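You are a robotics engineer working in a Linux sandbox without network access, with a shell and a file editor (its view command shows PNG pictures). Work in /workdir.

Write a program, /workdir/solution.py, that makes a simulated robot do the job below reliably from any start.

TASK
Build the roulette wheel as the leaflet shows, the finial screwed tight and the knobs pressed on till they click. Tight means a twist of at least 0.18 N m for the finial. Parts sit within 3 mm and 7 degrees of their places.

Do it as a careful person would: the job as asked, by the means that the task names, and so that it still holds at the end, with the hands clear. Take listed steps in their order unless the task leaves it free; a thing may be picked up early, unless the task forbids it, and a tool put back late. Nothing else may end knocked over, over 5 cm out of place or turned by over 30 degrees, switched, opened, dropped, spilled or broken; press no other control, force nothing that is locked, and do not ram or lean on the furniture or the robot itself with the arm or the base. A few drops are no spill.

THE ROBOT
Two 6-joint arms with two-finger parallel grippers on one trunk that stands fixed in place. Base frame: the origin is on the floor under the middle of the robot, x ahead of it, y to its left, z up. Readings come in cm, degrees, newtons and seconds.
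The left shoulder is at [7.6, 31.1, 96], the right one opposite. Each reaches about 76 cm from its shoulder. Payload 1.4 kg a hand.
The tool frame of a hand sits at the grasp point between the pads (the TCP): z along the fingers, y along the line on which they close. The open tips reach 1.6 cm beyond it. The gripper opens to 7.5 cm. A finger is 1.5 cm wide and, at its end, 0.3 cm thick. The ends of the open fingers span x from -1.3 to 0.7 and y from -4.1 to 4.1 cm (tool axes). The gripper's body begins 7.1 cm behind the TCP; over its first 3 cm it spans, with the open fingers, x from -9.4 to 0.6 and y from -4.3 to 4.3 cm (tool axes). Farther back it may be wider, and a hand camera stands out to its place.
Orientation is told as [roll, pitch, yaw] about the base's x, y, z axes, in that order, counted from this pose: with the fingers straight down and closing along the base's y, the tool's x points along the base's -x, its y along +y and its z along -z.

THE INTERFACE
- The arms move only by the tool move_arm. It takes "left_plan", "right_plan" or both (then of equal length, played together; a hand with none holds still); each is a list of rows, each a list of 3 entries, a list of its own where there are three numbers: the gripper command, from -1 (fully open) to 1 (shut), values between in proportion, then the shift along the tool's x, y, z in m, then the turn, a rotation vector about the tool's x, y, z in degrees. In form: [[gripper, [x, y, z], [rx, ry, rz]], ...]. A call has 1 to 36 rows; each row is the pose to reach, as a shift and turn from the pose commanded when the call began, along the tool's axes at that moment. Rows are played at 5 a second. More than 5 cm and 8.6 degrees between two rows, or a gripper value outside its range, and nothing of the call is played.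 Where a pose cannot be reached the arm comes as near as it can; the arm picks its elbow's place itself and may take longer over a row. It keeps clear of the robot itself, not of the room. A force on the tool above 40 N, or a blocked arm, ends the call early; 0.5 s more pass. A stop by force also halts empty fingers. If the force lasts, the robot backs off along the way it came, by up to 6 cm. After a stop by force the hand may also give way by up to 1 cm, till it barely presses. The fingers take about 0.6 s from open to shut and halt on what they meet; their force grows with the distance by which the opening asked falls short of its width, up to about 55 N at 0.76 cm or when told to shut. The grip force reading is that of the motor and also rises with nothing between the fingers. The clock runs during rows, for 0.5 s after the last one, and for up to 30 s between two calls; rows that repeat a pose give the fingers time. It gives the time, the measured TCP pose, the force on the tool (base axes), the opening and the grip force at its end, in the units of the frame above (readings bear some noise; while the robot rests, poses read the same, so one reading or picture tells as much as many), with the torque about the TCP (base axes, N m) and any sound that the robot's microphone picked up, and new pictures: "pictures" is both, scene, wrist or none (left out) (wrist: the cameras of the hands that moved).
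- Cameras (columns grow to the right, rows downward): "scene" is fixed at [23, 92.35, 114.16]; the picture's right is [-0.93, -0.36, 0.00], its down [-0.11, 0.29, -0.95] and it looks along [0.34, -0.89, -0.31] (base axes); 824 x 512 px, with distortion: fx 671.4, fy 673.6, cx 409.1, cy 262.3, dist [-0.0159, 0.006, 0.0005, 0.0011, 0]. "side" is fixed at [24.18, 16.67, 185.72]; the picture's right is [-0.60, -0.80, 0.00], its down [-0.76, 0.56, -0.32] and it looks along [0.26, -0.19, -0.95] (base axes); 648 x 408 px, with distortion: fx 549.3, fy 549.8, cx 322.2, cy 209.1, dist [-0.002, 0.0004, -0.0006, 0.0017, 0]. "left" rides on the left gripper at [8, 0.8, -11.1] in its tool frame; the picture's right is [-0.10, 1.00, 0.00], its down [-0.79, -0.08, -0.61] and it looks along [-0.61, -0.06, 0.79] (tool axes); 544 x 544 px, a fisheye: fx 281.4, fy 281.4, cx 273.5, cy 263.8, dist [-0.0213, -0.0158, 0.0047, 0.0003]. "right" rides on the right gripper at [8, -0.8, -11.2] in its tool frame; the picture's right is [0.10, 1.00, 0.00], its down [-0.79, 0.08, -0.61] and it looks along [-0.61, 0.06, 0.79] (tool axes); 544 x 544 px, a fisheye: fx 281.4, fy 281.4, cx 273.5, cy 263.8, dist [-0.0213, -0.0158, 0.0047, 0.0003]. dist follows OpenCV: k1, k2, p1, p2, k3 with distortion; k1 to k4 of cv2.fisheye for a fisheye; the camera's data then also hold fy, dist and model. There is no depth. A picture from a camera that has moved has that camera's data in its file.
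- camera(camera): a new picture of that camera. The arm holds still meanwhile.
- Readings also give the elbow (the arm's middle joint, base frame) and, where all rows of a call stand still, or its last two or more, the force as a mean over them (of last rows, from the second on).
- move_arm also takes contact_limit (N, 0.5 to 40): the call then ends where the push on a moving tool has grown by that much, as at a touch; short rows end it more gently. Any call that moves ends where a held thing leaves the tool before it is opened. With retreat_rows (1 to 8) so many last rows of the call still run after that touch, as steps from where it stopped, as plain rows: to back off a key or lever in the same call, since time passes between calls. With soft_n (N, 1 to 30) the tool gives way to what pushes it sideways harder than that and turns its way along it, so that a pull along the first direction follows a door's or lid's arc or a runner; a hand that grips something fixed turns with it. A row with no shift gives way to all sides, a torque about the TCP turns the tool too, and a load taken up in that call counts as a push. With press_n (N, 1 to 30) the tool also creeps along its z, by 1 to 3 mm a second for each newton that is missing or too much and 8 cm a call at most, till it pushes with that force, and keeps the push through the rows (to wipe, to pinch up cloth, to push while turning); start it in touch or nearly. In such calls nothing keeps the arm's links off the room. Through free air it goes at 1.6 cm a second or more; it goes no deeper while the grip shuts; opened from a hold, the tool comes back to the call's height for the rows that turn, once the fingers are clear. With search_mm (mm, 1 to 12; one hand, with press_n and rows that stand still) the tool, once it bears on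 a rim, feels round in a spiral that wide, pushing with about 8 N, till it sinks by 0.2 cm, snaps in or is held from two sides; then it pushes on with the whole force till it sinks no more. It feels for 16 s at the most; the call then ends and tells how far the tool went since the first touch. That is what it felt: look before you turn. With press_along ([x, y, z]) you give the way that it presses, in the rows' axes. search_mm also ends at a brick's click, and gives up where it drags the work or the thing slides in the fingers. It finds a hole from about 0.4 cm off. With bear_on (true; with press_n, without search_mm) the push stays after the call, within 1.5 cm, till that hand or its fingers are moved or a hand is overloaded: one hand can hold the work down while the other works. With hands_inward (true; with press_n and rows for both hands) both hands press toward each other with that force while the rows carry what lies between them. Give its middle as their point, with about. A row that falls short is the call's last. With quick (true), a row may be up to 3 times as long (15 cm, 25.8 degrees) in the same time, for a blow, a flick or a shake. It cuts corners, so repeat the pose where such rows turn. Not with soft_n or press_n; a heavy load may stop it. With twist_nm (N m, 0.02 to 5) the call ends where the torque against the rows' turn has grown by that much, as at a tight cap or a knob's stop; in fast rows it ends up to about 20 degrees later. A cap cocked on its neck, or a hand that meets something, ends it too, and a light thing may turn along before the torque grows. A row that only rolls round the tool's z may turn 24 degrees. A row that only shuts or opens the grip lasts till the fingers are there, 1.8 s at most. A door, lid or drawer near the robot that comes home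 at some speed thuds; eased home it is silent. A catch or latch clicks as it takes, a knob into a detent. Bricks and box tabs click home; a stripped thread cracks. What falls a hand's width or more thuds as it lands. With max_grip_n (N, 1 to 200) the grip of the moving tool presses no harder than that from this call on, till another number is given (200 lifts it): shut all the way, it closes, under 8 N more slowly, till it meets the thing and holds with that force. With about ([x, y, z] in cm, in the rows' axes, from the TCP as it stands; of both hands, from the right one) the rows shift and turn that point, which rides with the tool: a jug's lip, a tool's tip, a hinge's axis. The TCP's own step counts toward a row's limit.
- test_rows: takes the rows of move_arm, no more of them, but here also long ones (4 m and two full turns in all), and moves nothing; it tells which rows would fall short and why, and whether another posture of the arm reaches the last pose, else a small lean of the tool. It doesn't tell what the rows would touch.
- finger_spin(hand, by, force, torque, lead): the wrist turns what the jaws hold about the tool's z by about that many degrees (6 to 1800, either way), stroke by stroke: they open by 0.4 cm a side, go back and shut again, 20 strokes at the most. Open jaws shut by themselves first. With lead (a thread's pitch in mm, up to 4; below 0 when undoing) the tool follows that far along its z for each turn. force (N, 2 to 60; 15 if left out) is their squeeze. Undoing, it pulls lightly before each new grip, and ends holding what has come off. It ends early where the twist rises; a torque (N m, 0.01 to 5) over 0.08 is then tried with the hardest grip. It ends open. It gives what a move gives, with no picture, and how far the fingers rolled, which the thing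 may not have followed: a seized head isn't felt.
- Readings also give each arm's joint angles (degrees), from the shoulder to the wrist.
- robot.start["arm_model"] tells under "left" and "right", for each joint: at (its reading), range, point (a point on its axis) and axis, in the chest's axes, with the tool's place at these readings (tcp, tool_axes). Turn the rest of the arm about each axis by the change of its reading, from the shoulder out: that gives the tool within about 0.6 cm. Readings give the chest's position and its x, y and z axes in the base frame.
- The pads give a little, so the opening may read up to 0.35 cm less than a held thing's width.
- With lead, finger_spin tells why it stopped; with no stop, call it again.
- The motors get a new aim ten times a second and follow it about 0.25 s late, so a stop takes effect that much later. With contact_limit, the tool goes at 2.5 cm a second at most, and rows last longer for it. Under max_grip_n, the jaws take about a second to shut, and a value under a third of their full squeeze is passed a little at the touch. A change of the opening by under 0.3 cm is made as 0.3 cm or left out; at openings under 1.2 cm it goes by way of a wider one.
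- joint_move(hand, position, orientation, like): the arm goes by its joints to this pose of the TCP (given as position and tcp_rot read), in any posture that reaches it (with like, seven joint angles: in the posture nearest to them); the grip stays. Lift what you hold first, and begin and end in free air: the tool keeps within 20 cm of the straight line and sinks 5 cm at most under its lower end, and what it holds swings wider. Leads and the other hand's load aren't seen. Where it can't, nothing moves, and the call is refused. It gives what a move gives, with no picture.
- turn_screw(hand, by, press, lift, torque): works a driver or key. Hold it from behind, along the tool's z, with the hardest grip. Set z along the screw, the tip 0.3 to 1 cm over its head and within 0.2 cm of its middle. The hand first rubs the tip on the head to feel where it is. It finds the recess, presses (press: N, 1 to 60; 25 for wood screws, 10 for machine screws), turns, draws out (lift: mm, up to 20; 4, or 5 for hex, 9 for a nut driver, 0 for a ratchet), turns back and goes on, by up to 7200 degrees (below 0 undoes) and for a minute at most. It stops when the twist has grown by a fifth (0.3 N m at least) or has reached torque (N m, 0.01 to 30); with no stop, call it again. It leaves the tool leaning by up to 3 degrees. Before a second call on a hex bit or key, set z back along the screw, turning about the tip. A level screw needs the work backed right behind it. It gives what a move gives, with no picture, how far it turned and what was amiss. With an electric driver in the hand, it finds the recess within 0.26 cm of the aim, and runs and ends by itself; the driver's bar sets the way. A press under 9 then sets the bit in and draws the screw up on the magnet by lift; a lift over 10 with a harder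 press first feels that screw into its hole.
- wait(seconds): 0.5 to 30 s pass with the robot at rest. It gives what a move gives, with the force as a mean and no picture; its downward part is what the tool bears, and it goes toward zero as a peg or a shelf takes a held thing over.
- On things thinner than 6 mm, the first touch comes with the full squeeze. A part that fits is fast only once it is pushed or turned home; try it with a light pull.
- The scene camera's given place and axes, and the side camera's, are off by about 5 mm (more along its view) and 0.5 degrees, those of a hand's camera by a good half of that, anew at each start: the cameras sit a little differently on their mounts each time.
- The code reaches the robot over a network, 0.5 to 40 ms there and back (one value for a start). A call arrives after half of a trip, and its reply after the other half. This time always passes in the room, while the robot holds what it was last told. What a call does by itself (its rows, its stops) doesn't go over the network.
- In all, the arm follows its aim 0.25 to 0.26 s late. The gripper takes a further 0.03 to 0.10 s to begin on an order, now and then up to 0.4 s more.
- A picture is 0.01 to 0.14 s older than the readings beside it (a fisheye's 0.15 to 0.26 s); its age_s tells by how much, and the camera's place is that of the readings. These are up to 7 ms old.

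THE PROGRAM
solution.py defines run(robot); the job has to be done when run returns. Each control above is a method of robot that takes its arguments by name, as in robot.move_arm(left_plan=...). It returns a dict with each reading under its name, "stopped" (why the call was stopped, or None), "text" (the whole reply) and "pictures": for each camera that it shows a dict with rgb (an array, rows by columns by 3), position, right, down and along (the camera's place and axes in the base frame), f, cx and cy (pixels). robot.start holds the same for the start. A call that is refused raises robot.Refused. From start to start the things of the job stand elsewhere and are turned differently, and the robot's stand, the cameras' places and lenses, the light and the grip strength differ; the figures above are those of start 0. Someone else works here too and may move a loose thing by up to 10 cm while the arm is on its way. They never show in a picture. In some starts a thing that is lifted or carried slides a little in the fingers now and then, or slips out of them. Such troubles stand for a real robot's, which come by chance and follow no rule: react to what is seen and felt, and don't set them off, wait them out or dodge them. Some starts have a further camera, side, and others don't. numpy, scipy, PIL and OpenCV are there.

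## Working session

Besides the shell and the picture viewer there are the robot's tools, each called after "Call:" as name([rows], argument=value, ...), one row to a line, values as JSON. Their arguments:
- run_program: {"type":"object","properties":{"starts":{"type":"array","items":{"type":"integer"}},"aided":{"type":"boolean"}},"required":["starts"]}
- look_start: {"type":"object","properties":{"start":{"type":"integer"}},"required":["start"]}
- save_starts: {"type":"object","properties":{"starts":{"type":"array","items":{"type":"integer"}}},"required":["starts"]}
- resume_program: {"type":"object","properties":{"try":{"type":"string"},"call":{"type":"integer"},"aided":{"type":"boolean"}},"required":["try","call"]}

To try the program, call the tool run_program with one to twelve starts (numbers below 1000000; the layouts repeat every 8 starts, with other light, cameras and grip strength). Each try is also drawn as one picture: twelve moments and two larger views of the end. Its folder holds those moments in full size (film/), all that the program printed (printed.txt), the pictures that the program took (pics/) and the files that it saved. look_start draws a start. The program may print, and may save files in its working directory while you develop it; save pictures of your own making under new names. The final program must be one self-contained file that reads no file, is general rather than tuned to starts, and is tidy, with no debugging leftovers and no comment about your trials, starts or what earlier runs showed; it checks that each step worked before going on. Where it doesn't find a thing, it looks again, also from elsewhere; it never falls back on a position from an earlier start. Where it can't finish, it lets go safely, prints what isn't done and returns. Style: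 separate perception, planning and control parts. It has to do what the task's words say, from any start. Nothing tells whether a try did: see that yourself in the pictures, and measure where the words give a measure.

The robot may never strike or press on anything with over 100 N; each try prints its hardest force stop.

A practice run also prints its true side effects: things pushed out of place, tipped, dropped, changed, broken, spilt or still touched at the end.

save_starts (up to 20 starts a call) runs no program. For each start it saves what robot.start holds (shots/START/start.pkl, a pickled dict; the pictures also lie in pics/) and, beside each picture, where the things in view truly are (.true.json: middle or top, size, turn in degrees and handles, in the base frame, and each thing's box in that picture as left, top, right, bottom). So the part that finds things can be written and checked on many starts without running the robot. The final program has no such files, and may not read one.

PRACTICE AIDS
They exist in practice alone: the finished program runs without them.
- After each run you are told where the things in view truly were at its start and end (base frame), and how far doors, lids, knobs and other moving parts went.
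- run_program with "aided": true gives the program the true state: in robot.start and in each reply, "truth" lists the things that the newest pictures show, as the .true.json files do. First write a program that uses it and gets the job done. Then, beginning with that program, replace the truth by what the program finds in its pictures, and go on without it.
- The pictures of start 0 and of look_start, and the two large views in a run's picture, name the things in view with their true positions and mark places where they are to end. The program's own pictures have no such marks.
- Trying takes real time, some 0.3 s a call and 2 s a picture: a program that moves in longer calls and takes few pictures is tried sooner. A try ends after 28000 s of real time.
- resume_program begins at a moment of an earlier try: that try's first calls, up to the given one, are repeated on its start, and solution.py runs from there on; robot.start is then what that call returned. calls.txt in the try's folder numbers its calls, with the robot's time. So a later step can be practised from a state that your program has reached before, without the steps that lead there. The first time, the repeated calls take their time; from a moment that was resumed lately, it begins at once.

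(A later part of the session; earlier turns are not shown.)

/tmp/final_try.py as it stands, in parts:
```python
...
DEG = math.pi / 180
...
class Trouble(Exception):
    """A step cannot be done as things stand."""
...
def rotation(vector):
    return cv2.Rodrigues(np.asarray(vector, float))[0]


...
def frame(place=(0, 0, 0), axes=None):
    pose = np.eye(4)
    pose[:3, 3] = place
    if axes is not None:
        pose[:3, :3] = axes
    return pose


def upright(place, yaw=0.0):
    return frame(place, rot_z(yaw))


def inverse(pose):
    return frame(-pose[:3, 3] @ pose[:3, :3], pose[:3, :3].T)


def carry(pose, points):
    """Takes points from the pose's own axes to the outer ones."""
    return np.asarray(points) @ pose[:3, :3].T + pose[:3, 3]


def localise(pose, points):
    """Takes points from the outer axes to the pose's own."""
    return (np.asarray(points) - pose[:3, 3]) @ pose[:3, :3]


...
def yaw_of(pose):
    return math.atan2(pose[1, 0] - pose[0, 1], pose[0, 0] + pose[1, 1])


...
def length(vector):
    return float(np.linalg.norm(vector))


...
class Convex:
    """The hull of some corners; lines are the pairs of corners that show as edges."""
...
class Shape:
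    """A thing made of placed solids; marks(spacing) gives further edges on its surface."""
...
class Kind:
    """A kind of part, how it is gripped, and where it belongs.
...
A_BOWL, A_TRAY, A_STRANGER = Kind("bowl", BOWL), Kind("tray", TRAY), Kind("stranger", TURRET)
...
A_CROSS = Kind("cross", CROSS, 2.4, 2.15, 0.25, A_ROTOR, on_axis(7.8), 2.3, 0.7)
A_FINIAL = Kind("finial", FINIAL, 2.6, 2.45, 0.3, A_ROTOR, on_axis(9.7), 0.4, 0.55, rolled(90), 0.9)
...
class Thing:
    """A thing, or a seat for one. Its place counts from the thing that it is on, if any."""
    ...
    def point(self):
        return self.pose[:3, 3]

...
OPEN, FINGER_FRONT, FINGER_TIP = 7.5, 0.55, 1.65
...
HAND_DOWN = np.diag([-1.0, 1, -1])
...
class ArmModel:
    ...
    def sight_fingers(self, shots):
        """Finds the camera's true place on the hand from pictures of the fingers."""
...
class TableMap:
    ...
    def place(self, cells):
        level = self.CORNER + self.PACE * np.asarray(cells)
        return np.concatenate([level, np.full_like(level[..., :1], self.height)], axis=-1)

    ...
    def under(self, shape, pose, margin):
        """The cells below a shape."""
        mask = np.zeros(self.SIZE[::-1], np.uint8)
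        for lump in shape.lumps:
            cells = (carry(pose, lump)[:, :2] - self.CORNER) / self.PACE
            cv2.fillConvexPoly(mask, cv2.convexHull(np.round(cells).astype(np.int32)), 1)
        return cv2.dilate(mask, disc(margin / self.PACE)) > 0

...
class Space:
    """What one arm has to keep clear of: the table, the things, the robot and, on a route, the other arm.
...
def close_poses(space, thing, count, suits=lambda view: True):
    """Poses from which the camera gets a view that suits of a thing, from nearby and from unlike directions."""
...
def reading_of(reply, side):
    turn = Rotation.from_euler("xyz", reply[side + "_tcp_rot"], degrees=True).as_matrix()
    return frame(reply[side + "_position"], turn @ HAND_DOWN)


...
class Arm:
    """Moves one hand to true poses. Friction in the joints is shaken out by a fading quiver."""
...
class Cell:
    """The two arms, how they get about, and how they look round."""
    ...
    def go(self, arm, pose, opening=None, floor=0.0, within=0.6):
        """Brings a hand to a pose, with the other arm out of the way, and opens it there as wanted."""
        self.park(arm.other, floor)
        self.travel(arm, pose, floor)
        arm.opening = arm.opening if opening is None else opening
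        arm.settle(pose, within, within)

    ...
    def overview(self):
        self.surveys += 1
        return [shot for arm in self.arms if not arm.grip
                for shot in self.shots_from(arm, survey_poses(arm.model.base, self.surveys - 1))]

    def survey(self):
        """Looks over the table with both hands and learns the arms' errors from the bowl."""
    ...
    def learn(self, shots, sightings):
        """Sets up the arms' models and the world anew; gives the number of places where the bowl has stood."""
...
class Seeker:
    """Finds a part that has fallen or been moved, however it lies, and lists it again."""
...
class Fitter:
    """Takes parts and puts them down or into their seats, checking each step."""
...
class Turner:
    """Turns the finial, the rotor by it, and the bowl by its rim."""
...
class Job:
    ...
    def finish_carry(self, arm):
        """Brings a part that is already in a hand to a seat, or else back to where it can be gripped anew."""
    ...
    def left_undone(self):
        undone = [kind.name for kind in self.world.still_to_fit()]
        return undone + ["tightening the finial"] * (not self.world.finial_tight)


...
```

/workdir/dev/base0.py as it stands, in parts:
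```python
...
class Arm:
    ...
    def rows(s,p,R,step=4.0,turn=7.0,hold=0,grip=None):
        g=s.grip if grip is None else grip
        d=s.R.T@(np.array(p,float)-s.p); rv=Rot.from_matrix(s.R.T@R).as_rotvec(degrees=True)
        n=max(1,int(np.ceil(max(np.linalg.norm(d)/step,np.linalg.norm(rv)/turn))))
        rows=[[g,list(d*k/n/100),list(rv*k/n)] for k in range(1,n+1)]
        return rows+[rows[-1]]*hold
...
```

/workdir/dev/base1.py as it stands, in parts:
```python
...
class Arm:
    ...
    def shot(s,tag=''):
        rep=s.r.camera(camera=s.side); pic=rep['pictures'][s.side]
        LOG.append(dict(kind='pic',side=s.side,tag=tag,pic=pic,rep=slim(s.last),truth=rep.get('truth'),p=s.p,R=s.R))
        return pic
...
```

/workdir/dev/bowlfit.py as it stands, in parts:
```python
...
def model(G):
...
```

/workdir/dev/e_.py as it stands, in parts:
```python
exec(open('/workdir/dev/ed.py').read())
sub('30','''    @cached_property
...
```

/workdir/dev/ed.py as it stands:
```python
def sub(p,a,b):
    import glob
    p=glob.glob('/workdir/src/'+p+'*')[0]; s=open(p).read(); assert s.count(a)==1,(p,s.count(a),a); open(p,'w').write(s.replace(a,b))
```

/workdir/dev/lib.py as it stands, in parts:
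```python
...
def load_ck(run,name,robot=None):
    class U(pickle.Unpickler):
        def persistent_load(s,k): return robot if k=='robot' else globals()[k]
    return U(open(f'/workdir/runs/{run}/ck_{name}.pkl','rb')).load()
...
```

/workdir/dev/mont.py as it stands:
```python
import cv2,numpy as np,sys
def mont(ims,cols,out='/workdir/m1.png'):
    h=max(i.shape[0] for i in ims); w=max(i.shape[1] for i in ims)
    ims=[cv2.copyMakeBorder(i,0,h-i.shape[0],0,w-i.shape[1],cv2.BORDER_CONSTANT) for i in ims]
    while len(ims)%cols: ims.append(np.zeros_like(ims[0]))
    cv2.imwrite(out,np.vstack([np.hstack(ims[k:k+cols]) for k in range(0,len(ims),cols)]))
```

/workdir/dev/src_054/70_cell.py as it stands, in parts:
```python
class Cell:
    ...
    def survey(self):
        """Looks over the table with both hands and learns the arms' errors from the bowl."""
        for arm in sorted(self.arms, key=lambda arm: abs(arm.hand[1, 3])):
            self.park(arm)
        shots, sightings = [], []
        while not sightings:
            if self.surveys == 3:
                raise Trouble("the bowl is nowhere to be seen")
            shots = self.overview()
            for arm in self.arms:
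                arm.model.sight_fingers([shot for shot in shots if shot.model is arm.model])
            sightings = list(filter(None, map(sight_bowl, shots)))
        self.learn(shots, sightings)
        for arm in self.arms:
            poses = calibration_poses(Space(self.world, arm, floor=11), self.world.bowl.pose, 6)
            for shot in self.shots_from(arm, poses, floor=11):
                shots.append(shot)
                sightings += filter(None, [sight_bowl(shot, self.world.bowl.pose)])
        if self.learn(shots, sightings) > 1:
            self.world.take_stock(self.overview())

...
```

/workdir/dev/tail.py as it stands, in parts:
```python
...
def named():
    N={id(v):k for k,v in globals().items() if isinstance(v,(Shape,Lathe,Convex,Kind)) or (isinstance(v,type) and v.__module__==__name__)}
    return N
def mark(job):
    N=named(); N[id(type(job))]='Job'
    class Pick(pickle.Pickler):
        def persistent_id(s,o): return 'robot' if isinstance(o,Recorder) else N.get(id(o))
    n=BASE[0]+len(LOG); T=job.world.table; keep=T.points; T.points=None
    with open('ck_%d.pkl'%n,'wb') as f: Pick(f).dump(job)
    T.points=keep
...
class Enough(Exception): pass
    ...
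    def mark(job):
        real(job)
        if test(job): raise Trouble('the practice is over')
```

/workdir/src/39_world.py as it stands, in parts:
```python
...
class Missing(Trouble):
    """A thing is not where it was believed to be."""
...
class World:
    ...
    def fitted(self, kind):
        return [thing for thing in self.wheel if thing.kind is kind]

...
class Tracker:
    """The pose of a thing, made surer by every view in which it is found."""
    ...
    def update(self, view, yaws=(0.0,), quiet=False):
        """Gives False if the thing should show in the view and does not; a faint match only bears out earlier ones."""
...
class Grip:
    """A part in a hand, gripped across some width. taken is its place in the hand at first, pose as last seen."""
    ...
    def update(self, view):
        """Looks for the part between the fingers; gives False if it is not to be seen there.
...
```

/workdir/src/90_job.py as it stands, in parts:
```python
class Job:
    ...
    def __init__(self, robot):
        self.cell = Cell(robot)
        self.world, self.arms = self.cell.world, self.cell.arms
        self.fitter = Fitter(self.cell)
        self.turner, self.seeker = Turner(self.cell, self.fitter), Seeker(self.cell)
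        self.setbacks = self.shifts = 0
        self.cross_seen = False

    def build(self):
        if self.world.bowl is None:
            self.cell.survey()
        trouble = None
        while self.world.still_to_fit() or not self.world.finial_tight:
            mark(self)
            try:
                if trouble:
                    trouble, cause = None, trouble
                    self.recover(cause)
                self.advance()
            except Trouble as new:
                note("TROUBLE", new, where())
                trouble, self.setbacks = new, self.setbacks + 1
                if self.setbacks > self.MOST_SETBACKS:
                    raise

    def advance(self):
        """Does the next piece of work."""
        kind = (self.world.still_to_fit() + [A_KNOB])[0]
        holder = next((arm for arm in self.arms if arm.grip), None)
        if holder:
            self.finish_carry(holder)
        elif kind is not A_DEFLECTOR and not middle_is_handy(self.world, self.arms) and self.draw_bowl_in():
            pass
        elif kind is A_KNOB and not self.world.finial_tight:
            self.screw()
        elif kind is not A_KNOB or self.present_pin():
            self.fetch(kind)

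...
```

```bash
cd /workdir; cat src/37_table.py src/40_strays.py; cat dev/final.py
```

```text
# ---- what lies on the table ----------------------------------------------------------

def cloth_round(views, bowl):
    """The table top, as it looks round the bowl."""
    ring = carry(bowl, np.vstack([ring_edge(radius, 0, 1)[:, :3] for radius in (17, 19, 21)]))
    hues = np.vstack([sample(view.hues(), view.project(ring)[None])[0][view.shows(ring, [(BOWL, bowl, 1.0)]), :2]
                      for view in views])
    some = hues[::1 + len(hues) // 600]
    near = np.linalg.norm(hues[:, None] - some, axis=2) < 0.08
    return Cloth(hues[near[:, near.sum(axis=0).argmax()]].mean(axis=0), bowl[2, 3])


def silhouette(view, shape, pose):
    """The mask of a shape in a view, and the pixel of the mask's corner."""
    lumps = [view.project(carry(pose, lump)) for lump in shape.lumps]
    corner = np.floor(np.min([lump.min(axis=0) for lump in lumps], axis=0)).astype(int)
    size = np.ceil(np.max([lump.max(axis=0) for lump in lumps], axis=0)).astype(int) - corner + 1

    def hull(pixels):
        points = cv2.convexHull(np.round((pixels - corner + 0.25) * 32).astype(np.int32))
        return cv2.fillConvexPoly(np.zeros(size[::-1] * 2, np.uint8), points, 1, shift=4)

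    mask = np.max([hull(lump) for lump in lumps], axis=0)
    if shape.bore:
        mask -= np.min([mask] + [hull(view.project(carry(pose, end))) for end in shape.bore], axis=0)
    return cv2.resize(mask.astype(np.float32), size, interpolation=cv2.INTER_AREA), corner


def covers(view, shapes, point, table, blockers):
    """Lays the silhouettes of upright shapes, with some play, on what should be bare table and is not.

    Gives for each the area in cm2 that this explains, less the table it would hide, and its share of the silhouette.
    """
    scale = view.focal[0] / length(view.eye - point)
    reach, half = round(0.8 * scale), round(6 * scale)
    origin = np.round(view.project(point)).astype(int) - half
    pixels = origin + np.dstack(np.meshgrid(*[np.arange(2 * half + 1)] * 2))
    ground = view.on_level(pixels[::2, ::2], table.height)
    plain = table.carries(ground, 0.7)
    plain[plain] = view.shows(ground[plain], blockers)
    plain = np.kron(plain, np.ones((2, 2), np.float32))[:-1, :-1]
    layers = plain * (2 * sample(view.oddness, pixels, cv2.INTER_NEAREST) - 1), plain
    found = []
    for shape in shapes:
        mask, corner = silhouette(view, shape, upright(point))
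        size = np.add(mask.shape[::-1], 2 * reach)
        gains, areas = (cv2.matchTemplate(cv2.getRectSubPix(layer, size, corner - origin - reach + (size - 1) / 2),
                                          mask, cv2.TM_CCORR) for layer in layers)
        found.append((gains.max() / scale ** 2, gains.max() / max(areas.flat[gains.argmax()], 0.6 * mask.sum())))
    return found


class TableMap:
    """The table from above, as most views agree on it."""

    PACE, CORNER, SIZE = 0.25, np.array([14.0, -84.0]), (304, 672)

    def __init__(self, views, height, wheel):
        self.height = height
        self.points = self.place(np.dstack(np.meshgrid(*map(np.arange, self.SIZE))))
        total, odd = sum(self._votes(view, as_blockers(wheel, 0.5)) for view in views)
        self.seen = total > 0
        self.odd = np.where(self.seen, np.clip(3 * odd / (total + 1e-12) - 1.3, 0, 1), 0.5)
        self.bare = self.odd < 0.4
        wide = cv2.morphologyEx(self.bare.astype(np.uint8), cv2.MORPH_OPEN, disc(2.5 / self.PACE))
        bowl = self.under(BOWL, wheel[0].pose, 2)
        _, labels = cv2.connectedComponents(cv2.medianBlur((self.bare | bowl).astype(np.uint8), 3))
        wide[labels != labels[bowl].max()] = 0
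        if wide.sum() * self.PACE ** 2 < 300:
            raise Trouble("the table is nowhere to be seen")
        top = cv2.fillConvexPoly(np.zeros_like(wide), cv2.convexHull(cv2.findNonZero(wide)), 1)
        self.top, self.inland = top > 0, cv2.distanceTransform(top, cv2.DIST_L2, 3) * self.PACE

    def place(self, cells):
        level = self.CORNER + self.PACE * np.asarray(cells)
        return np.concatenate([level, np.full_like(level[..., :1], self.height)], axis=-1)

    def _votes(self, view, blockers):
        """How much a view counts for each cell, the more the steeper it looks, and how much of that says not bare."""
        points = self.points + 0.5 * UP
        coarse = points[2::4, 2::4]
        far = np.linalg.norm(coarse - view.eye, axis=2)
        seen = far < 68
        seen[seen] = view.shows(coarse[seen], blockers)
        steepness = (view.eye[2] - self.height) / far
        weights = cv2.resize(seen * steepness ** 4, self.SIZE, interpolation=cv2.INTER_NEAREST)
        return np.array([weights, weights * sample(view.oddness, view.project(points), cv2.INTER_LINEAR)])

    def under(self, shape, pose, margin):
        """The cells below a shape."""
        mask = np.zeros(self.SIZE[::-1], np.uint8)
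        for lump in shape.lumps:
            cells = (carry(pose, lump)[:, :2] - self.CORNER) / self.PACE
            cv2.fillConvexPoly(mask, cv2.convexHull(np.round(cells).astype(np.int32)), 1)
        return cv2.dilate(mask, disc(margin / self.PACE)) > 0

    def best_fit(self, shape, yaws, taken):
        """Where the footprint of a large shape fits best; gives the pose and how well, up to 1."""
        signs = np.where(taken, 0, 2 * self.odd - 1).astype(np.float32)
        middle, half = self.points[100, 100], round((shape.extent + 3) / self.PACE)
        best, window = (None, -np.inf), (slice(100 - half, 101 + half),) * 2
        for yaw in yaws:
            inner, edge, outer = (self.under(shape, upright(middle, yaw), margin)[window] for margin in (0, 0.5, 1.75))
            kernel = inner / inner.sum() - (outer & ~edge) / (outer & ~edge).sum()
            fit = np.where(self.top, cv2.filter2D(signs, -1, kernel.astype(np.float32)) / 2, -1)
            at = np.unravel_index(fit.argmax(), fit.shape)
            if fit[at] > best[1]:
                best = (upright(self.points[at], yaw), float(fit[at]))
        return best

    def spots(self, taken):
        """The middles of small patches that have bare table round them, the most marked first."""
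        known = self.seen & ~taken
        marked = cv2.GaussianBlur(np.where(known, self.odd, 0).astype(np.float32), (0, 0), 0.6 / self.PACE)
        ring = disc(3.5 / self.PACE) - np.pad(disc(2.5 / self.PACE), round(1 / self.PACE))
        bare, total = (cv2.filter2D(cells.astype(np.float32), -1, ring) for cells in (known & self.bare, known))
        peaks = (marked >= cv2.dilate(marked, disc(1.3 / self.PACE))) & (marked > 0.3) & (bare > 0.55 * total + 10)
        peaks &= (cv2.dilate(self.top.astype(np.uint8), disc(1 / self.PACE)) > 0) & (self.points[..., 0] > 15.4)
        return self.points[peaks][np.argsort(-marked[peaks])]

    def screens(self, taken, centre):
        """Large things other than the parts, such as the leaflet, as tall shapes that lean away from a centre."""
        odd = cv2.morphologyEx((self.top & ~self.bare & ~taken).astype(np.uint8), cv2.MORPH_OPEN, disc(3 / self.PACE))
        count, labels = cv2.connectedComponents(odd)
        found = []
        for label in range(1, count):
            if (self.seen & (labels == label)).sum() * self.PACE ** 2 > 40:
                foot = self.place(cv2.convexHull(cv2.findNonZero((labels == label).astype(np.uint8)))[:, 0])
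                middle = foot.mean(axis=0)
                lean = 7 * direction(heading(middle - centre)) + 26 * UP
                shape = Shape([Convex(np.vstack([foot, foot + lean]) - middle)])
                found.append(Thing(Kind("screen", shape), frame(middle)))
        return found

    def carries(self, points, margin=0.0):
        """Which points lie over the table top, and some way from its edge."""
        cells = np.round((points[..., :2] - self.CORNER) / self.PACE).astype(int)
        inside = np.clip(cells, 0, np.subtract(self.SIZE, 1))
        return (self.inland[inside[..., 1], inside[..., 0]] > margin) & (cells == inside).all(axis=-1)


def disc(radius):
    return cv2.getStructuringElement(cv2.MORPH_ELLIPSE, (2 * round(radius) + 1,) * 2)


def as_blockers(things, margin=0.2):
    return [(thing.kind.shape, thing.pose, margin) for thing in things]


def best_views(views, point, blockers, count):
    """The nearest views that show all round a point."""
    round_about = point + np.array([[1.5, 0, 0], [-1.5, 0, 0], [0, 1.5, 0], [0, -1.5, 0], [0, 0, 3]])
    clear = [view for view in views if view.shows(round_about, blockers).sum() >= 4]
    return sorted(clear, key=lambda view: length(view.eye - point))[:count]


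def placed(kind, pose, views, blockers):
    """A thing near an upright pose, placed as the views that show it best agree."""
    doubt = spread(0.5, 0.15, 0.3 * DEG, 3 * DEG)
    matches = [locate(view, kind.shape, pose, doubt, blockers) for view in best_views(views, pose[:3, 3], blockers, 4)]
    steps = [step_between(pose, match.pose) for match in matches if match.score > 0.7]
    step = np.median(steps, axis=0) if steps else np.zeros(6)
    return Thing(kind, upright(pose[:3, 3] + step[:3] * (1, 1, 0), yaw_of(pose) + step[5]))


def find_things(table, views, wheel, wanted):
    """What stands on the mapped table besides the wheel: the tray, the wanted kinds of parts, and screens."""
    found = []

    def taken():
        return np.any([table.under(thing.kind.shape, thing.pose, 0.8) for thing in wheel[:1] + found], axis=0)

    for kind, yaws in ((A_ROTOR, [0]), (A_TRAY, range(0, 180, 6)), (A_CROSS, range(0, 90, 6))):
        if kind in wanted or kind is A_TRAY:
            pose, fit = table.best_fit(kind.shape, np.multiply(yaws, DEG), taken())
            note("large", kind.name, fit, pose[:2, 3])
            if fit > 0.62:
                found.append(placed(kind, pose, views, as_blockers(wheel + found)))
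    found += table.screens(taken(), wheel[0].point)
    blockers, small = as_blockers(wheel + found), [kind for kind in wanted if kind in SMALL_KINDS]
    shapes, spots, fits, sure = [kind.shape for kind in SMALL_KINDS] + [OVERSIZE], [], [], []
    for spot in table.spots(taken()):
        best = best_views(views, spot, blockers, 4)
        if best and all(length(spot - other) > 2.2 for other in spots):
            gains, shares = np.mean([covers(view, shapes, spot, table, blockers) for view in best], axis=0).T
            note("spot", spot[:2], len(best), gains, shares)
            if shares[gains.argmax()] > 0.35 and shares[-1] < 0.45:
                spots.append(spot)
                sure.append(len(best) > 1)
                fits.append([max(gains[k], 0) / gains.max() + 0.5 * shares[k] + 0.25 * min(len(best), 3)
                             for k in map(SMALL_KINDS.index, small)])
    named = dict(zip(*linear_sum_assignment(np.reshape(fits, (len(spots), len(small))), maximize=True)))
    return found + [placed(small[named[k]], upright(spot), views, blockers) if k in named
                    else Thing(A_STRANGER, upright(spot)) for k, spot in enumerate(spots) if k in named or sure[k]]
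# ---- parts that have gone astray -------------------------------------------------------

class Ground:
    """The surfaces round a point on which a part may have come to lie: table, bowl, rotor and tray."""

    PACE, REACH = 0.25, 17.0

    def __init__(self, world, centre):
        self.world, steps = world, np.arange(-self.REACH, self.REACH, self.PACE)
        self.points = np.dstack([*np.meshgrid(centre[0] + steps, centre[1] + steps),
                                 np.full((len(steps),) * 2, world.height)])
        self.supports = [thing for thing in world.things if thing.kind in (A_BOWL, A_ROTOR, A_TRAY)]
        self.owners = np.full(self.points.shape[:2], -1)
        for (number, thing), level in itertools.product(enumerate(self.supports), np.arange(0.05, 6, 0.1)):
            inside = thing.kind.shape.distance(localise(thing.pose, self.points) * (1, 1, 0) + level * UP) <= 0
            inside &= thing.point[2] + level > self.points[..., 2]
            self.points[inside, 2], self.owners[inside] = thing.point[2] + level + 0.05, number
        self.smooth = ~np.any([self._pattern(thing) for thing in self.supports], axis=0)

    def _pattern(self, thing):
        """The cells at which a surface has sharp corners of its own: slots, holes, pockets and the like."""
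        local = localise(thing.pose, self.points)
        radii = np.hypot(local[..., 0], local[..., 1])
        if thing.kind is A_ROTOR:
            return (radii < 2.2) | (np.abs(radii - 7.4) < 2.3)
        places, reach = (SLOTS, (1.3, 0.95)) if thing.kind is A_BOWL else (TRAY_HOLES, (0.95, 0.65))
        marks = [(np.abs(localise(place, local)[..., :2]) < reach).all(axis=2) for place in places]
        return np.any(marks, axis=0) | (radii < 1.1) & (thing.kind is A_BOWL)

    def _layers(self, view):
        """For each cell: how much a view counts, how unlike its surface the hue is, and how sharp the corners are."""
        known = [thing for thing in self.world.things if thing.kind is not A_STRANGER]
        blockers = [(thing.kind.shape, thing.pose, 0.2 if thing in self.supports else 0.4) for thing in known]
        seen = view.shows(self.points.reshape(-1, 3) + 0.35 * UP, blockers).reshape(self.owners.shape)
        seen &= (self.owners >= 0) | self.world.table.carries(self.points, 0.7)
        pixels = view.project(self.points + 0.35 * UP)
        odd, hues, slopes = (sample(image, pixels, cv2.INTER_LINEAR)
                             for image in (view.oddness, view.hues(), view.structure(1.5)))
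        for number, thing in enumerate(self.supports):
            own = seen & (self.owners == number)
            radii = np.linalg.norm((self.points[own] - thing.point)[:, :2], axis=1) * (thing.kind is not A_TRAY)
            odd[own] = unlike_the_rest(hues[own], self.points[own], radii)
        total, uneven, skew = cv2.split(self.blurred(slopes * (seen & self.smooth)[..., None], 0.4))
        steepness = unit(view.eye - self.points)[..., 2] ** 4
        return seen * steepness * np.array([np.ones_like(odd), odd, np.sqrt(np.abs(total - np.hypot(uneven, skew)))])

    def blurred(self, cells, width):
        return cv2.GaussianBlur(cells, (0, 0), width / self.PACE)

    def spots(self, views, size):
        """The points at which the views agree that something unknown of some size lies, the most marked first."""
        weight, odd, corners = sum(map(self._layers, views)) + np.zeros((3, *self.owners.shape))
        odd, corners = odd / (weight + 0.15), corners / (weight + 0.15)
        odd, corners = (np.maximum(self.blurred(cue, 0.45) - self.blurred(cue, 2.5), 0) for cue in (odd, corners))
        marked = self.blurred(np.where(self.smooth, np.sqrt(20 * corners * (odd + 0.1)), 0.5 * odd), size / 5)
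        peaks = (marked >= cv2.dilate(marked, disc(2 / self.PACE))) & (marked > 0.12)
        note("marks", np.c_[self.points[peaks], marked[peaks]][np.argsort(-marked[peaks])][:5].round(2).tolist())
        return self.points[peaks][np.argsort(-marked[peaks])]


def unlike_the_rest(hues, points, radii):
    """From 0 to 1, how rare the hue of each point of a round surface is elsewhere at about its radius."""
    far, rings = np.zeros(len(hues)), np.round(radii * 2) / 2
    for ring in np.unique(rings):
        own, pool = rings == ring, np.flatnonzero(np.abs(radii - ring) < 0.6)
        pool = pool[::1 + len(pool) // 300]
        misfits = np.square((hues[own, None] - hues[pool]) / (0.1, 0.1, 0.35)).sum(axis=2)
        misfits[np.linalg.norm(points[own, None] - points[pool], axis=2) < 2.5] = np.inf
        far[own] = np.nan_to_num(np.sort(misfits, axis=1)[:, len(pool) // 30], posinf=0)
    return far ** 2 / (1 + far ** 2)


def looks_down_on(world, view, spot):
    """Whether a view shows, from steeply above, what may lie at a spot."""
    above = spot[None] + 1.2 * UP
    blockers = [(shape, pose, margin) for shape, pose, margin in world.blockers(Thing(A_STRANGER, frame(spot)))
                if shape.distance(localise(pose, above))[0] > 0.2]
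    return unit(view.eye - spot)[2] > 0.6 and view.shows(above, blockers)[0]


def views_down_on(world, views, spot):
    return sorted((view for view in views if looks_down_on(world, view, spot)),
                  key=lambda view: length(view.eye - spot))[:4]


def fit_in_views(world, views, thing, doubt):
    """Fits a thing to several views at once; gives its pose and how well the views bear that out."""
    tracker = Tracker(world, thing, doubt)
    for view in views * 2:
        tracker.update(view, quiet=True)
    matches = [locate(view, thing.looks, tracker.pose, spread(0.15, 0.1, DEG, DEG), world.blockers(thing))
               for view in views]
    shares = [match.share + 1e-6 for match in matches]
    return tracker.pose, np.average([match.score for match in matches], weights=shares) * min(1, 2.5 * max(shares))


def is_at_home(world, views, home):
    """Whether some views show a part sitting in a seat or in a hole of the tray."""
    if not views:
        return False
    pose, score = fit_in_views(world, views, home, spread(0.3, 0.2, 3 * DEG, 3 * DEG))
    step = step_between(home.pose, pose)
    note("home", home.kind.name, score, step / np.repeat([1, DEG], 3))
    play = 1.8 if home.kind is A_FINIAL else 1.0
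    return score > 0.72 and length(step[:2]) < 0.6 and abs(step[2]) < 0.4 * play and tilt_of(pose) < 7 * DEG * play


def is_plausible(world, part):
    """Whether a part rests on something, and is neither sunk in that nor in another part."""
    points = carry(part.pose, np.vstack([part.kind.waist * UP, part.kind.shape.corners]))
    gaps = np.min([points[:, 2] - world.height] + [shape.distance(localise(pose, points))
                                                   for shape, pose, _ in world.blockers(part)], axis=0)
    return gaps[0] > 0.1 and gaps.min() < 0.7


def fit_stray(world, views, kind, spot):
    """A part of a kind, standing or lying near a spot as best explains some views, and how well it does."""
    doubt, fits, guess = spread(0.6, 0.4, 6 * DEG, 8 * DEG), [], Thing(kind, frame(spot))
    blockers = world.blockers(guess)
    for axes in (np.eye(3), *kind.falls) if views else ():
        poses = [kind.resting(spot, rot_z(yaw * DEG) @ axes) for yaw in range(0, 360, 15)]
        poses.sort(key=lambda pose: -sum(search(view, guess.looks, pose, doubt, blockers).score for view in views))
        fits += [fit_in_views(world, views, Thing(kind, pose), doubt) for pose in poses[:4]]
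    pose, score = max((fit for fit in fits if is_plausible(world, Thing(kind, fit[0]))),
                      key=lambda fit: fit[1], default=(guess.pose, 0.0))
    note("stray", kind.name, spot, len(views), score, pose[:3, 3], tilt_of(pose) / DEG, np.array([fit[1] for fit in fits]))
    part = Thing(kind, pose if tilt_of(pose) > 10 * DEG else upright(pose[:3, 3], yaw_of(pose)))
    return part, score * (1 if len(views) > 1 else 0.9)


def likely_spots(world, views, kind, centre):
    """Where, round a point, some views suggest that a part of a kind is: in one of its homes, or astray."""
    for home in world.homes(kind):
        within_reach = apart(home.pose, frame(centre)) < Ground.REACH
        if within_reach and is_at_home(world, views_down_on(world, views, home.point), home):
            yield home.point
    barely_seen = []
    for spot in Ground(world, centre).spots(views, kind.width)[:10]:
        near = views_down_on(world, views, spot)
        if len(near) < 2:
            barely_seen.append(spot)
            continue
        part, score = fit_stray(world, near, kind, spot)
        if score > 0.68:
            yield np.r_[carry(part.pose, kind.waist * UP)[:2], spot[2]]
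    yield from barely_seen
"""builds the final file (no dev hooks) at the given path"""
import glob,re,sys,ast
parts=[open(f).read().strip('\n') for f in sorted(glob.glob('/workdir/src/*.py'))]
s='\n\n\n'.join(parts)+'\n'
s='\n'.join(l for l in s.split('\n') if not re.match(r'\s*(note|mark|keep_dev)\(',l))
s=s.replace(', quiet=False','').replace(', quiet=True','').replace('self.odd = odd =','odd =')
tree=ast.parse(s)
for w in ('note(','mark(','keep_dev','quiet','sys.','where()'):
    for l in s.split('\n'):
        if re.search(r'(?<![\w.])'+re.escape(w),l): print('LEFT',l)
print('long lines:',sum(len(l)>120 for l in s.split('\n')),'of',s.count('\n'))
names=[n.id for n in ast.walk(tree) if isinstance(n,ast.Name) and isinstance(n.ctx,ast.Load)]+[n.attr for n in ast.walk(tree) if isinstance(n,ast.Attribute) and isinstance(n.ctx,ast.Load)]
defs=[n.name for n in ast.walk(tree) if isinstance(n,(ast.FunctionDef,ast.ClassDef))]+[a.asname or a.name for n in ast.walk(tree) if isinstance(n,(ast.Import,ast.ImportFrom)) for a in n.names]+[n.id for n in ast.walk(tree) if isinstance(n,ast.Name) and isinstance(n.ctx,ast.Store)]+[n.attr for n in ast.walk(tree) if isinstance(n,ast.Attribute) and isinstance(n.ctx,ast.Store)]
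print('unused:',sorted({d for d in defs if d not in names and not d.startswith('_')}))
for f in ast.walk(tree):
    if isinstance(f,ast.FunctionDef):
        st={n.id for n in ast.walk(f) if isinstance(n,ast.Name) and isinstance(n.ctx,ast.Store)}|{a.arg for a in f.args.args}; ld={n.id for n in ast.walk(f) if isinstance(n,ast.Name) and isinstance(n.ctx,ast.Load)}
        if st-ld-{'_','self'}: print('unused in',f.name,st-ld-{'_','self'})
open(sys.argv[1],'w').write(s)
```

```bash
cd /workdir; python - <<'EOF'
exec(open('/workdir/dev/ed.py').read())
sub('70','''        shots, sightings = [], []
        while not sightings:
            if self.surveys == 3:
                raise Trouble("the bowl is nowhere to be seen")
            shots = self.overview()
            for arm in self.arms:
                arm.model.sight_fingers([shot for shot in shots if shot.model is arm.model])
            sightings = list(filter(None, map(sight_bowl, shots)))
        self.learn(shots, sightings)
''','''        shots = self.overview()
        for arm in self.arms:
            arm.model.sight_fingers([shot for shot in shots if shot.model is arm.model])
        sightings = list(filter(None, map(sight_bowl, shots)))
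        if not sightings:
            raise Trouble("the bowl is nowhere to be seen")
        self.learn(shots, sightings)
''')
sub('90','''        if self.world.bowl is None:
            self.cell.survey()
        trouble = None
''','''        trouble = None
''')
sub('90','''        self.cross_seen = False

    def build''','''        self.surveyed = self.cross_seen = False

    def build''')
sub('90','''        if holder:
            self.finish_carry(holder)
''','''        if not self.surveyed:
            self.cell.survey()
            self.surveyed = True
        elif holder:
            self.finish_carry(holder)
''')
EOF
cat dev/tail.py; python - <<'EOF'
import sys; sys.path.insert(0,'/workdir/dev')
from lib import *
for run in ['064_start272','064_start273','064_start274']:
    j=load_ck(run,71); w=j.world; T=w.table
    B=w.bowl.pose; pts=T.place(cv2.convexHull(cv2.findNonZero(T.top.astype(np.uint8)))[:,0])
    yaw={'2':-91,'3':-45,'4':-91}[run[-1]]*DEG
    F=upright(B[:3,3],yaw+90*DEG)
    print(run,B[:3,3],yaw_of(B)/DEG, list(vars(T)))
    print(cv2.approxPolyDP(localise(F,pts)[:,:2].astype(np.float32),3,True)[:,0].round().tolist())
    for t in w.things:
        if t.on is None: print('  ',t.kind.name,localise(F,t.point).round(1), localise(F,carry(t.pose,t.kind.shape.corners)).min(0).round() if t.kind.name=='screen' else '',localise(F,carry(t.pose,t.kind.shape.corners)).max(0).round() if t.kind.name=='screen' else '')
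EOF
```

```text
# ---------------- dev harness ----------------
import pickle, os, time, traceback, copy, sys, glob
np.set_printoptions(precision=2,suppress=True,linewidth=200)
LOG=[]; T0=time.time(); BASE=[0]; SHOTLOG=[]
def note(*a,quiet=False):
    s=' '.join(('%.2f'%x if isinstance(x,float) else str(x)) for x in a)
    with open('quiet.txt' if quiet else 'notes.txt','a') as f: f.write('[%d %.0fs] '%(BASE[0]+len(LOG),time.time()-T0)+s+'\n')
def where(): return ' <'.join('%s:%d'%(f.name,f.lineno) for f in traceback.extract_tb(sys.exc_info()[2])[::-1][:5])
class Recorder:
    def __init__(s,robot): s._r=robot; s.start=robot.start; s.Refused=robot.Refused
    def __getattr__(s,name):
        if name.startswith('_'): raise AttributeError(name)
        f=getattr(s._r,name)
        def call(**kw):
            try: rep=f(**kw)
            except s.Refused as e: note('REFUSED',e); raise
            keep={k:v for k,v in rep.items() if k not in('scene','side','left','right')}
            LOG.append(name)
            with open('log.pkl','ab') as g: pickle.dump((name,kw,keep),g)
            if rep.get('stopped'): note('STOPPED',name,rep['stopped'])
            if rep.get('heard'): note('HEARD',rep['heard'])
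            for l in rep['text'].split('\n'):
                if 'out of reach' in l: note('SHORT',l[:200])
            return rep
        return call
def named():
    N={id(v):k for k,v in globals().items() if isinstance(v,(Shape,Lathe,Convex,Kind)) or (isinstance(v,type) and v.__module__==__name__)}
    return N
def mark(job):
    N=named(); N[id(type(job))]='Job'
    class Pick(pickle.Pickler):
        def persistent_id(s,o): return 'robot' if isinstance(o,Recorder) else N.get(id(o))
    n=BASE[0]+len(LOG); T=job.world.table; keep=T.points; T.points=None
    with open('ck_%d.pkl'%n,'wb') as f: Pick(f).dump(job)
    T.points=keep
def restore(path,robot):
    class U(pickle.Unpickler):
        def persistent_load(s,k): return robot if k=='robot' else globals()[k]
    job=U(open(path,'rb')).load(); T=job.world.table; T.points=T.place(np.dstack(np.meshgrid(*map(np.arange,T.SIZE)))); return job
real_run=run
def run(robot):
    r=Recorder(robot); pickle.dump(robot.start,open('log.pkl','wb'))
    try:
        if robot.start.get('time',0)>0.5 and RESUME:
            t=robot.start['time']; path=[p for p in RESUME if abs(restore('../'+p,r).cell.link.reply['time']-t)<1.5 or len(RESUME)==1][0]
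            job=restore('../'+path,r); BASE[0]=int(path.split('_')[-1][:-4]); keep=Job
            globals()['Job']=lambda robot:job; job.MOST_SETBACKS=job.setbacks+MORE
            if 'main' in globals(): return main(job)
        else: Job.MOST_SETBACKS=MORE
        real_run(r); note('END')
    except Exception: note(traceback.format_exc()); print(traceback.format_exc()[-600:])
RESUME=[]; MORE=10
def keep_dev(world,views,point,kind):
    N=named()
    class Pick(pickle.Pickler):
        def persistent_id(s,o): return N.get(id(o))
    V=[copy.copy(v) for v in views]
    for v in V:
        for k in ('tones','edge_maps','oddness'): v.__dict__.pop(k,None)
    T=world.table; keep=T.points; T.points=None
    with open('seek_%d.pkl'%(BASE[0]+len(LOG)),'wb') as f: Pick(f).dump((world,V,point,kind))
    T.points=keep
def drops(plan):
    """plan: {kind name: [fraction of the carry, or None, for each carry of that kind]}"""
    real=Cell.travel; done=[]
    def travel(self,arm,pose,floor=0.0):
        g=arm.grip
        if g and not any(g is d for d in done) and not g.home.fallen and plan.get(g.kind.name):
            done.append(g); f=plan[g.kind.name].pop(0)
            if f is not None:
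                path=Space(self.world,arm,floor=floor,margin=0.3).route(arm.hand,pose,arm.gap,g)
                d=np.cumsum([length(b[:3,3]-a[:3,3]) for a,b in zip([arm.hand]+path,path)]); k=max(1,int(np.searchsorted(d,f*d[-1])))
                arm.follow(path[:k],3.0); note('DROP',g.kind.name,f,(arm.hand@g.pose)[:3,3])
                arm.opening=arm.gap+0.8; arm.grip=None; arm.follow(path[k:k+3] or path[-1:],3.0); arm.set_grip(0)
                raise Missing(Thing(g.kind,arm.hand@g.pose),'was dropped on purpose')
        return real(self,arm,pose,floor)
    Cell.travel=travel
class Enough(Exception): pass
def until(test):
    """ends a resumed try at the first mark at which test(job) holds"""
    global mark
    real=mark
    def mark(job):
        real(job)
        if test(job): raise Trouble('the practice is over')
064_start272 [59.78  2.94 74.27] -2.0941597222183335 ['height', 'points', 'seen', 'odd', 'bare', 'top', 'inland']
[[24.0, 64.0], [-22.0, 62.0], [-21.0, -63.0], [20.0, -63.0], [31.0, -57.0], [29.0, 58.0]]
   bowl [0. 0. 0.]  
   rotor [  7.2 -26.7   0. ]  
   tray [ -8.3 -30.3   0. ]  
   cross [ 5.3 23.2  0. ]  
   screen [23.1 12.3 -0. ] [ 19. -10.   0.] [36. 37. 26.]
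   turret [-17.2  24.2   0. ]  
   finial [-13.1  29.9   0. ]  
   bearing [-10.7  24.3   0. ]  
   knob [10.1 35.   0. ]  
   knob [-3.  39.8  0. ]  
   knob [-4.8 31.9  0. ]  
   knob [-11.9  34.3   0. ]  
064_start273 [46.67  4.28 74.59] -44.705975395397395 ['height', 'points', 'seen', 'odd', 'bare', 'top', 'inland']
[[-22.0, -63.0], [-2.0, -63.0], [35.0, -26.0], [45.0, 19.0], [44.0, 64.0], [19.0, 65.0], [-24.0, 22.0]]
   bowl [0. 0. 0.]  
   rotor [  6.3 -27.6   0. ]  
   tray [-12.3 -30.5   0. ]  
   cross [ 3.4 23.   0. ]  
   screen [31.5 -3.4  0. ] [ 21. -26.   0.] [50. 20. 26.]
   turret [-6.6 21.2  0. ]  
   finial [-14.8  18.5   0. ]  
   bearing [-15.6  26.3   0. ]  
   knob [-8.9 28.4  0. ]  
   knob [11.1 32.6  0. ]  
   knob [-9.9 32.2  0. ]  
   knob [ 3.6 33.6  0. ]  
064_start274 [ 34.14 -31.3   74.36] -2.5651953951978834 ['height', 'points', 'seen', 'odd', 'bare', 'top', 'inland']
[[46.0, 65.0], [-18.0, 64.0], [-19.0, -53.0], [35.0, -52.0], [43.0, -44.0]]
   bowl [0. 0. 0.]  
   rotor [  7.8 -29.1   0. ]  
   tray [-10.2 -27.8   0. ]  
   cross [ 9.5 23.6  0. ]  
   screen [ 34.8 -11.3   0. ] [ 22. -37.   0.] [52. 14. 26.]
   turret [-5.9 22.8  0. ]  
   finial [-15.6  31.6   0. ]  
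   bearing [-16.4  23.3   0. ]  
   knob [ 7.  38.7  0. ]  
   knob [-7.2 18.2  0. ]  
   knob [-10.   39.7   0. ]  
   knob [-11.4  29.4   0. ]  
```

```bash
cd /workdir; python - <<'EOF'
s=open('dev/tail.py').read()
s=s.replace("def mark(job):\n    N=named()","def mark(job):\n    if job.world.table is None: return\n    N=named()")
open('dev/tail.py','w').write(s)
EOF
cat > dev/dry.py <<'EOF'
"""kinematic dry run of the whole job on moved layouts; perception is stubbed with the truth"""
from lib import *
import lib, copy
NOTES=[]
def note(*a,quiet=False):
    if not quiet: NOTES.append(' '.join(('%.2f'%x if isinstance(x,float) else str(x)) for x in a))
def where(): return ' <'.join('%s'%(f.name) for f in traceback.extract_tb(sys.exc_info()[2])[::-1][:6])
G=vars(lib); G.update(note=note,where=where,mark=lambda j:None,keep_dev=lambda *a:None)
class Fake:
    class Refused(Exception): pass
    def __init__(s,reply): s.rep=copy.deepcopy({k:v for k,v in reply.items() if k!='pictures'}); s.shut=0; s.calls=0; s.twist=0
    def move_arm(s,**kw):
        (k,rows),=kw.items(); side=k[:-5]; g,t,r=rows[-1]; s.calls+=1
        P=reading_of(s.rep,side)@frame(np.array(t)*100,rotation(np.array(r)*DEG)); rep=dict(s.rep)
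        rep[side+'_position']=P[:3,3].tolist(); rep[side+'_tcp_rot']=Rotation.from_matrix(P[:3,:3]@HAND_DOWN).as_euler('xyz',degrees=True).tolist()
        rep[side+'_finger_gap']=max((1-g)/2*OPEN,0) if g<.999 else (s.shut if s.rep[side+'_finger_gap']>s.shut else s.rep[side+'_finger_gap'])
        rep[side+'_ft_torque']=[0,0,s.twist]; rep.update(stopped=None,text='',heard='snap'); s.rep=rep; return rep
    def camera(s,camera): return {'pictures':{camera:PIC}}
def wrap(cls,name,before):
    real=getattr(cls,name)
    def f(*a,**k): before(*a,**k); return real(*a,**k)
    setattr(cls,name,f)
def upd(s,*a,**k): s.sightings+=1; return True
Tracker.update=upd; Grip.update=lambda s,v:True; Fitter.confirm=lambda *a:None; Arm.burden=lambda s,j:0
def R(x): return x.cell.link.robot
wrap(Fitter,'take',lambda s,g:setattr(R(s),'shut',g.thing.kind.gap-g.thing.kind.width+g.hold.width))
wrap(Turner,'surround',lambda s,*a:setattr(R(s),'shut',A_FINIAL.gap))
wrap(Turner,'shift_bowl',lambda s,*a:setattr(R(s),'shut',2.0))
wrap(Turner,'tighten',lambda s,*a:(setattr(R(s),'shut',0),setattr(R(s),'twist',.5)))
Cell.find_bowl=lambda s,shots:any(True for _ in itertools.islice(shots,1))
def find_cross(s):
    cross=s.world.fitted(A_CROSS)[0]; arm=min(s.cell.arms,key=lambda arm:length(cross.point-arm.model.base))
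    for pose in close_poses(Space(s.world,arm),cross,4): s.cell.go(arm,pose,OPEN); return
    raise Missing(s.world.bowl)
Turner.find_cross=find_cross
def find(s,kind,point): raise Trouble('SEEK '+kind.name)
Seeker.find=find; Seeker.search_table=lambda s,k:find(s,k,0)
YAW={0:-91,1:-45,2:-91,3:-89,4:-46,5:-91,6:-43,7:-92}
def setup(run,x,y,turn,mirror=False):
    global PIC
    job=load_ck(run,71); w=job.world; rep=job.cell.link.reply; PIC=job.arms[0].model.lens
    job.cell.link.robot=Fake(rep); job.surveyed=True; job.MOST_SETBACKS=6
    F=upright(w.bowl.point,(YAW[int(run.split('start')[1])%8]+90)*DEG); N=upright((x,y,w.height),turn*DEG)
    for t in w.things:
        if t.on is None:
            L=inverse(F)@t.place
            if mirror: L=upright(L[:3,3]*(1,-1,1),-yaw_of(L))
            t.place=N@L
    w.things=[t for t in w.things if t.kind.name!='screen']
    c=np.array([[22,-22,0],[22,22,0],[32,22,0],[32,-22,0.]]); c=np.vstack([c,c+(7,0,26)])
    w.things.append(Thing(Kind('screen',Shape([Convex(c-(27,0,0))])),N@frame((27,0,0))))
    T=w.table; T.points=T.place(np.dstack(np.meshgrid(*map(np.arange,T.SIZE)))); L=localise(N,T.points)
    T.top=(L[...,0]>-21)&(L[...,0]<45)&(abs(L[...,1])<63); T.inland=cv2.distanceTransform(T.top.astype(np.uint8),cv2.DIST_L2,3)*T.PACE
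    T.bare=T.top&~np.any([T.under(t.kind.shape,t.pose,.3) for t in w.things],axis=0)
    for a in job.arms: a.aim=reading_of(rep,a.side); a.lag=np.zeros(6)
    return job
def feasible(job):
    P=np.array([t.point for t in job.world.things if t.kind.width or t.kind is A_BOWL])
    far=np.min([np.linalg.norm((P-a.model.base)[:,:2],axis=1) for a in job.arms],axis=0)
    return P[:,0].min()>16.4 and far.max()<68.5 and job.world.bowl.point[0]>31
def dry(run,x,y,turn,mirror=False,verbose=False):
    job=setup(run,x,y,turn,mirror)
    if not feasible(job): return None
    NOTES.clear(); t=time.time()
    try: job.build(); res='ok'
    except Trouble as e: res='FAILED %s left %s'%(e,job.left_undone()[:2]+[len(job.left_undone())])
    except Exception: res='CRASH '+traceback.format_exc()[-400:]
    tr=[n[8:] for n in NOTES if n.startswith('TROUBLE')]
    worst=max([float(n.split()[3]) for n in NOTES if n.startswith('PLAN')]+[0])
    print(run[-3:],(x,y,turn,'M'*mirror),res,'| shifts',job.shifts,'downs',sum(n.startswith('set down') for n in NOTES),'worst',worst,'calls',R(job).calls,'%.0fs'%(time.time()-t),list(dict.fromkeys(tr))[:3],flush=True)
    if verbose: print('\n'.join(n[:170] for n in NOTES if n.split()[0] in ('PLAN','shift','TROUBLE','spin','braking','set')))
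    return job
if __name__=='__main__':
    if sys.argv[1]=='one': dry('064_start'+sys.argv[2],*map(float,sys.argv[3:6]),len(sys.argv)>6,True)
    else:
        part=int(sys.argv[1]); k=0
        for n,(turn,x,y) in enumerate(itertools.product((0,45,-45,22,-22),(33,40,47,54,60),(-30,-20,-10,4,15,30))):
            for run in [272+(n+i)%8 for i in range(8)]:
                if feasible(setup('064_start%d'%run,x,y,turn)):
                    k+=1
                    if k%2==part: dry('064_start%d'%run,x,y,turn)
                    break
EOF
cd dev; time python dry.py one 274 34 -31 0
```

```text
274 (34.0, -31.0, 0.0, '') ok | shifts 0 downs 1 worst 7.8 calls 429 23s []
PLAN deflector right 3.1 lean 10 yaws -100 88 [ 20.07 -65.15] [ 23.   -30.7   77.36]
PLAN deflector right 0.8 lean 10 yaws -100 -92 [ 20.91 -60.63] [ 45.   -31.3   77.36]
PLAN deflector right 0.6 lean 10 yaws -100 43 [ 24.99 -66.06] [ 26.01 -38.56  77.36]
PLAN deflector right 0.5 lean 10 yaws -100 -47 [ 21.74 -56.11] [ 26.44 -23.01  77.36]
PLAN deflector right 0.2 lean 10 yaws -100 43 [ 25.82 -61.54] [ 41.99 -23.44  77.36]
PLAN deflector right 0.2 lean 10 yaws -100 -47 [ 22.57 -51.58] [ 41.56 -38.99  77.36]
PLAN deflector right 0.2 lean 10 yaws -100 -2 [ 26.66 -57.01] [ 33.7  -42.    77.36]
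PLAN deflector right 0.3 lean 10 yaws -100 -2 [ 27.49 -52.49] [ 34.3  -20.    77.36]
PLAN bearing left 7.8 lean -5 yaws 2 -40 [17.65 -7.73] [32.    8.   74.36]
set down bearing [ 0.  -0.  -0.6] 0.00
PLAN bearing right 0.0 lean 10 yaws 56 -2 [32.  8.] [ 34.   -31.    75.36]
PLAN rotor right 0.0 lean 10 yaws -40 -2 [ 41.82 -60.07] [ 34.   -31.    76.36]
PLAN turret right 0.0 lean 10 yaws 45 -2 [28.12 -8.19] [ 34.   -31.    80.76]
PLAN cross right 0.0 lean 10 yaws 27 -2 [43.53 -7.44] [ 34.   -31.    84.16]
PLAN finial right 6.8 lean -10 yaws -7 -2 [18.38  0.63] [ 34.   -31.    86.06]
braking 9.11 [-2.13  4.61 -6.62 11.75  4.37 -0.1 ]
PLAN knob right 0.0 lean 10 yaws 55 4 [ 26.82 -12.77] [ 37.33 -27.9   84.66]
PLAN knob right 0.3 lean 15 yaws 47 -8 [40.98  7.73] [ 37.1  -34.33  84.66]
PLAN knob right 1.3 lean -5 yaws 50 5 [24.02  8.68] [ 30.9  -27.67  84.66]
PLAN knob right 2.2 lean -10 yaws 30 -9 [22.62 -1.64] [ 30.67 -34.1   84.66]
real	0m23.419s
user	0m23.508s
sys	0m0.104s
```

```bash
cd /workdir/dev; export OMP_NUM_THREADS=1 OPENBLAS_NUM_THREADS=1; (python dry.py 0 > /tmp/dry0.txt 2>&1 &) ; timeout 570 python dry.py 1 > /tmp/dry1.txt 2>&1; cat /tmp/dry0.txt /tmp/dry1.txt | cut -c1-330
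```

```text
273 (33, -20, 0, '') ok | shifts 1 downs 0 worst 6.5 calls 423 31s []
275 (33, 4, 0, '') FAILED the deflector is where no arm can take it from left ['deflector', 'deflector', 14] | shifts 10 downs 0 worst 4.3 calls 187 39s ['the deflector is where no arm can take it from make_room <fetch <advance <build', 'SEEK deflector find <recover <build']
277 (33, 30, 0, '') FAILED SEEK deflector left ['deflector', 'bearing', 11] | shifts 1 downs 0 worst 5.0 calls 125 11s ['the deflector is where no arm can take it from make_room <fetch <advance <build', 'SEEK deflector find <recover <build', 'SEEK deflector find <<lambda> <fetch <advance <build']
279 (40, -20, 0, '') ok | shifts 0 downs 0 worst 2.9 calls 405 19s []
273 (40, 4, 0, '') ok | shifts 0 downs 0 worst 4.0 calls 410 24s []
275 (40, 30, 0, '') ok | shifts 0 downs 0 worst 3.5 calls 406 22s []
277 (47, -20, 0, '') ok | shifts 1 downs 2 worst 5.3 calls 445 28s []
279 (47, 4, 0, '') ok | shifts 2 downs 0 worst 4.4 calls 444 27s []
273 (47, 30, 0, '') ok | shifts 1 downs 0 worst 3.9 calls 418 19s []
275 (54, -20, 0, '') ok | shifts 1 downs 3 worst 7.1 calls 462 27s []
277 (54, 4, 0, '') ok | shifts 4 downs 0 worst 4.6 calls 474 38s []
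279 (54, 30, 0, '') ok | shifts 2 downs 1 worst 5.6 calls 439 23s []
273 (60, -20, 0, '') ok | shifts 2 downs 4 worst 9.8 calls 495 42s []
276 (60, 4, 0, '') ok | shifts 7 downs 2 worst 6.4 calls 555 43s []
278 (47, -30, 45, '') ok | shifts 2 downs 1 worst 7.3 calls 442 43s []
276 (47, -10, 45, '') ok | shifts 1 downs 2 worst 7.0 calls 459 46s []
273 (47, 30, 45, '') ok | shifts 4 downs 0 worst 8.4 calls 450 28s []
275 (40, -20, 22, '') ok | shifts 0 downs 0 worst 7.2 calls 409 26s []
273 (33, -30, 0, '') ok | shifts 1 downs 0 worst 6.2 calls 424 31s []
274 (33, -10, 0, '') FAILED SEEK deflector left ['deflector', 'deflector', 13] | shifts 1 downs 0 worst 5.8 calls 97 10s ['the deflector is where no arm can take it from make_room <fetch <advance <build', 'SEEK deflector find <recover <build', 'SEEK deflector find <<lambda> <fetch <advance <build']
277 (33, 15, 0, '') ok | shifts 1 downs 0 worst 7.1 calls 430 45s ['there is no free way for the arm route <travel <go <approach <take <f']
278 (40, -30, 0, '') ok | shifts 0 downs 0 worst 3.8 calls 405 16s []
272 (40, -10, 0, '') ok | shifts 0 downs 0 worst 4.1 calls 409 26s []
274 (40, 15, 0, '') ok | shifts 0 downs 0 worst 1.9 calls 410 22s []
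276 (47, -30, 0, '') ok | shifts 1 downs 0 worst 4.3 calls 415 20s []
278 (47, -10, 0, '') ok | shifts 1 downs 2 worst 4.1 calls 457 31s []
272 (47, 15, 0, '') ok | shifts 1 downs 0 worst 3.3 calls 422 24s []
274 (54, -30, 0, '') ok | shifts 2 downs 1 worst 5.1 calls 440 25s []
276 (54, -10, 0, '') ok | shifts 1 downs 3 worst 5.0 calls 472 35s []
278 (54, 15, 0, '') ok | shifts 1 downs 0 worst 3.7 calls 434 33s []
274 (60, -30, 0, '') FAILED the other hand cannot hold the rotor left ['knob', 'knob', 5] | shifts 3 downs 0 worst 6.7 calls 343 21s ['the other hand cannot hold the rotor tighten <f <screw <advance <build']
274 (60, -10, 0, '') ok | shifts 2 downs 4 worst 8.0 calls 517 49s []
276 (60, 15, 0, '') ok | shifts 3 downs 2 worst 6.9 calls 490 38s []
276 (47, -20, 45, '') ok | shifts 1 downs 1 worst 7.2 calls 432 35s []
278 (47, 4, 45, '') ok | shifts 1 downs 2 worst 7.2 calls 463 48s []
275 (40, -30, 22, '') ok | shifts 0 downs 0 worst 8.0 calls 409 27s []
```

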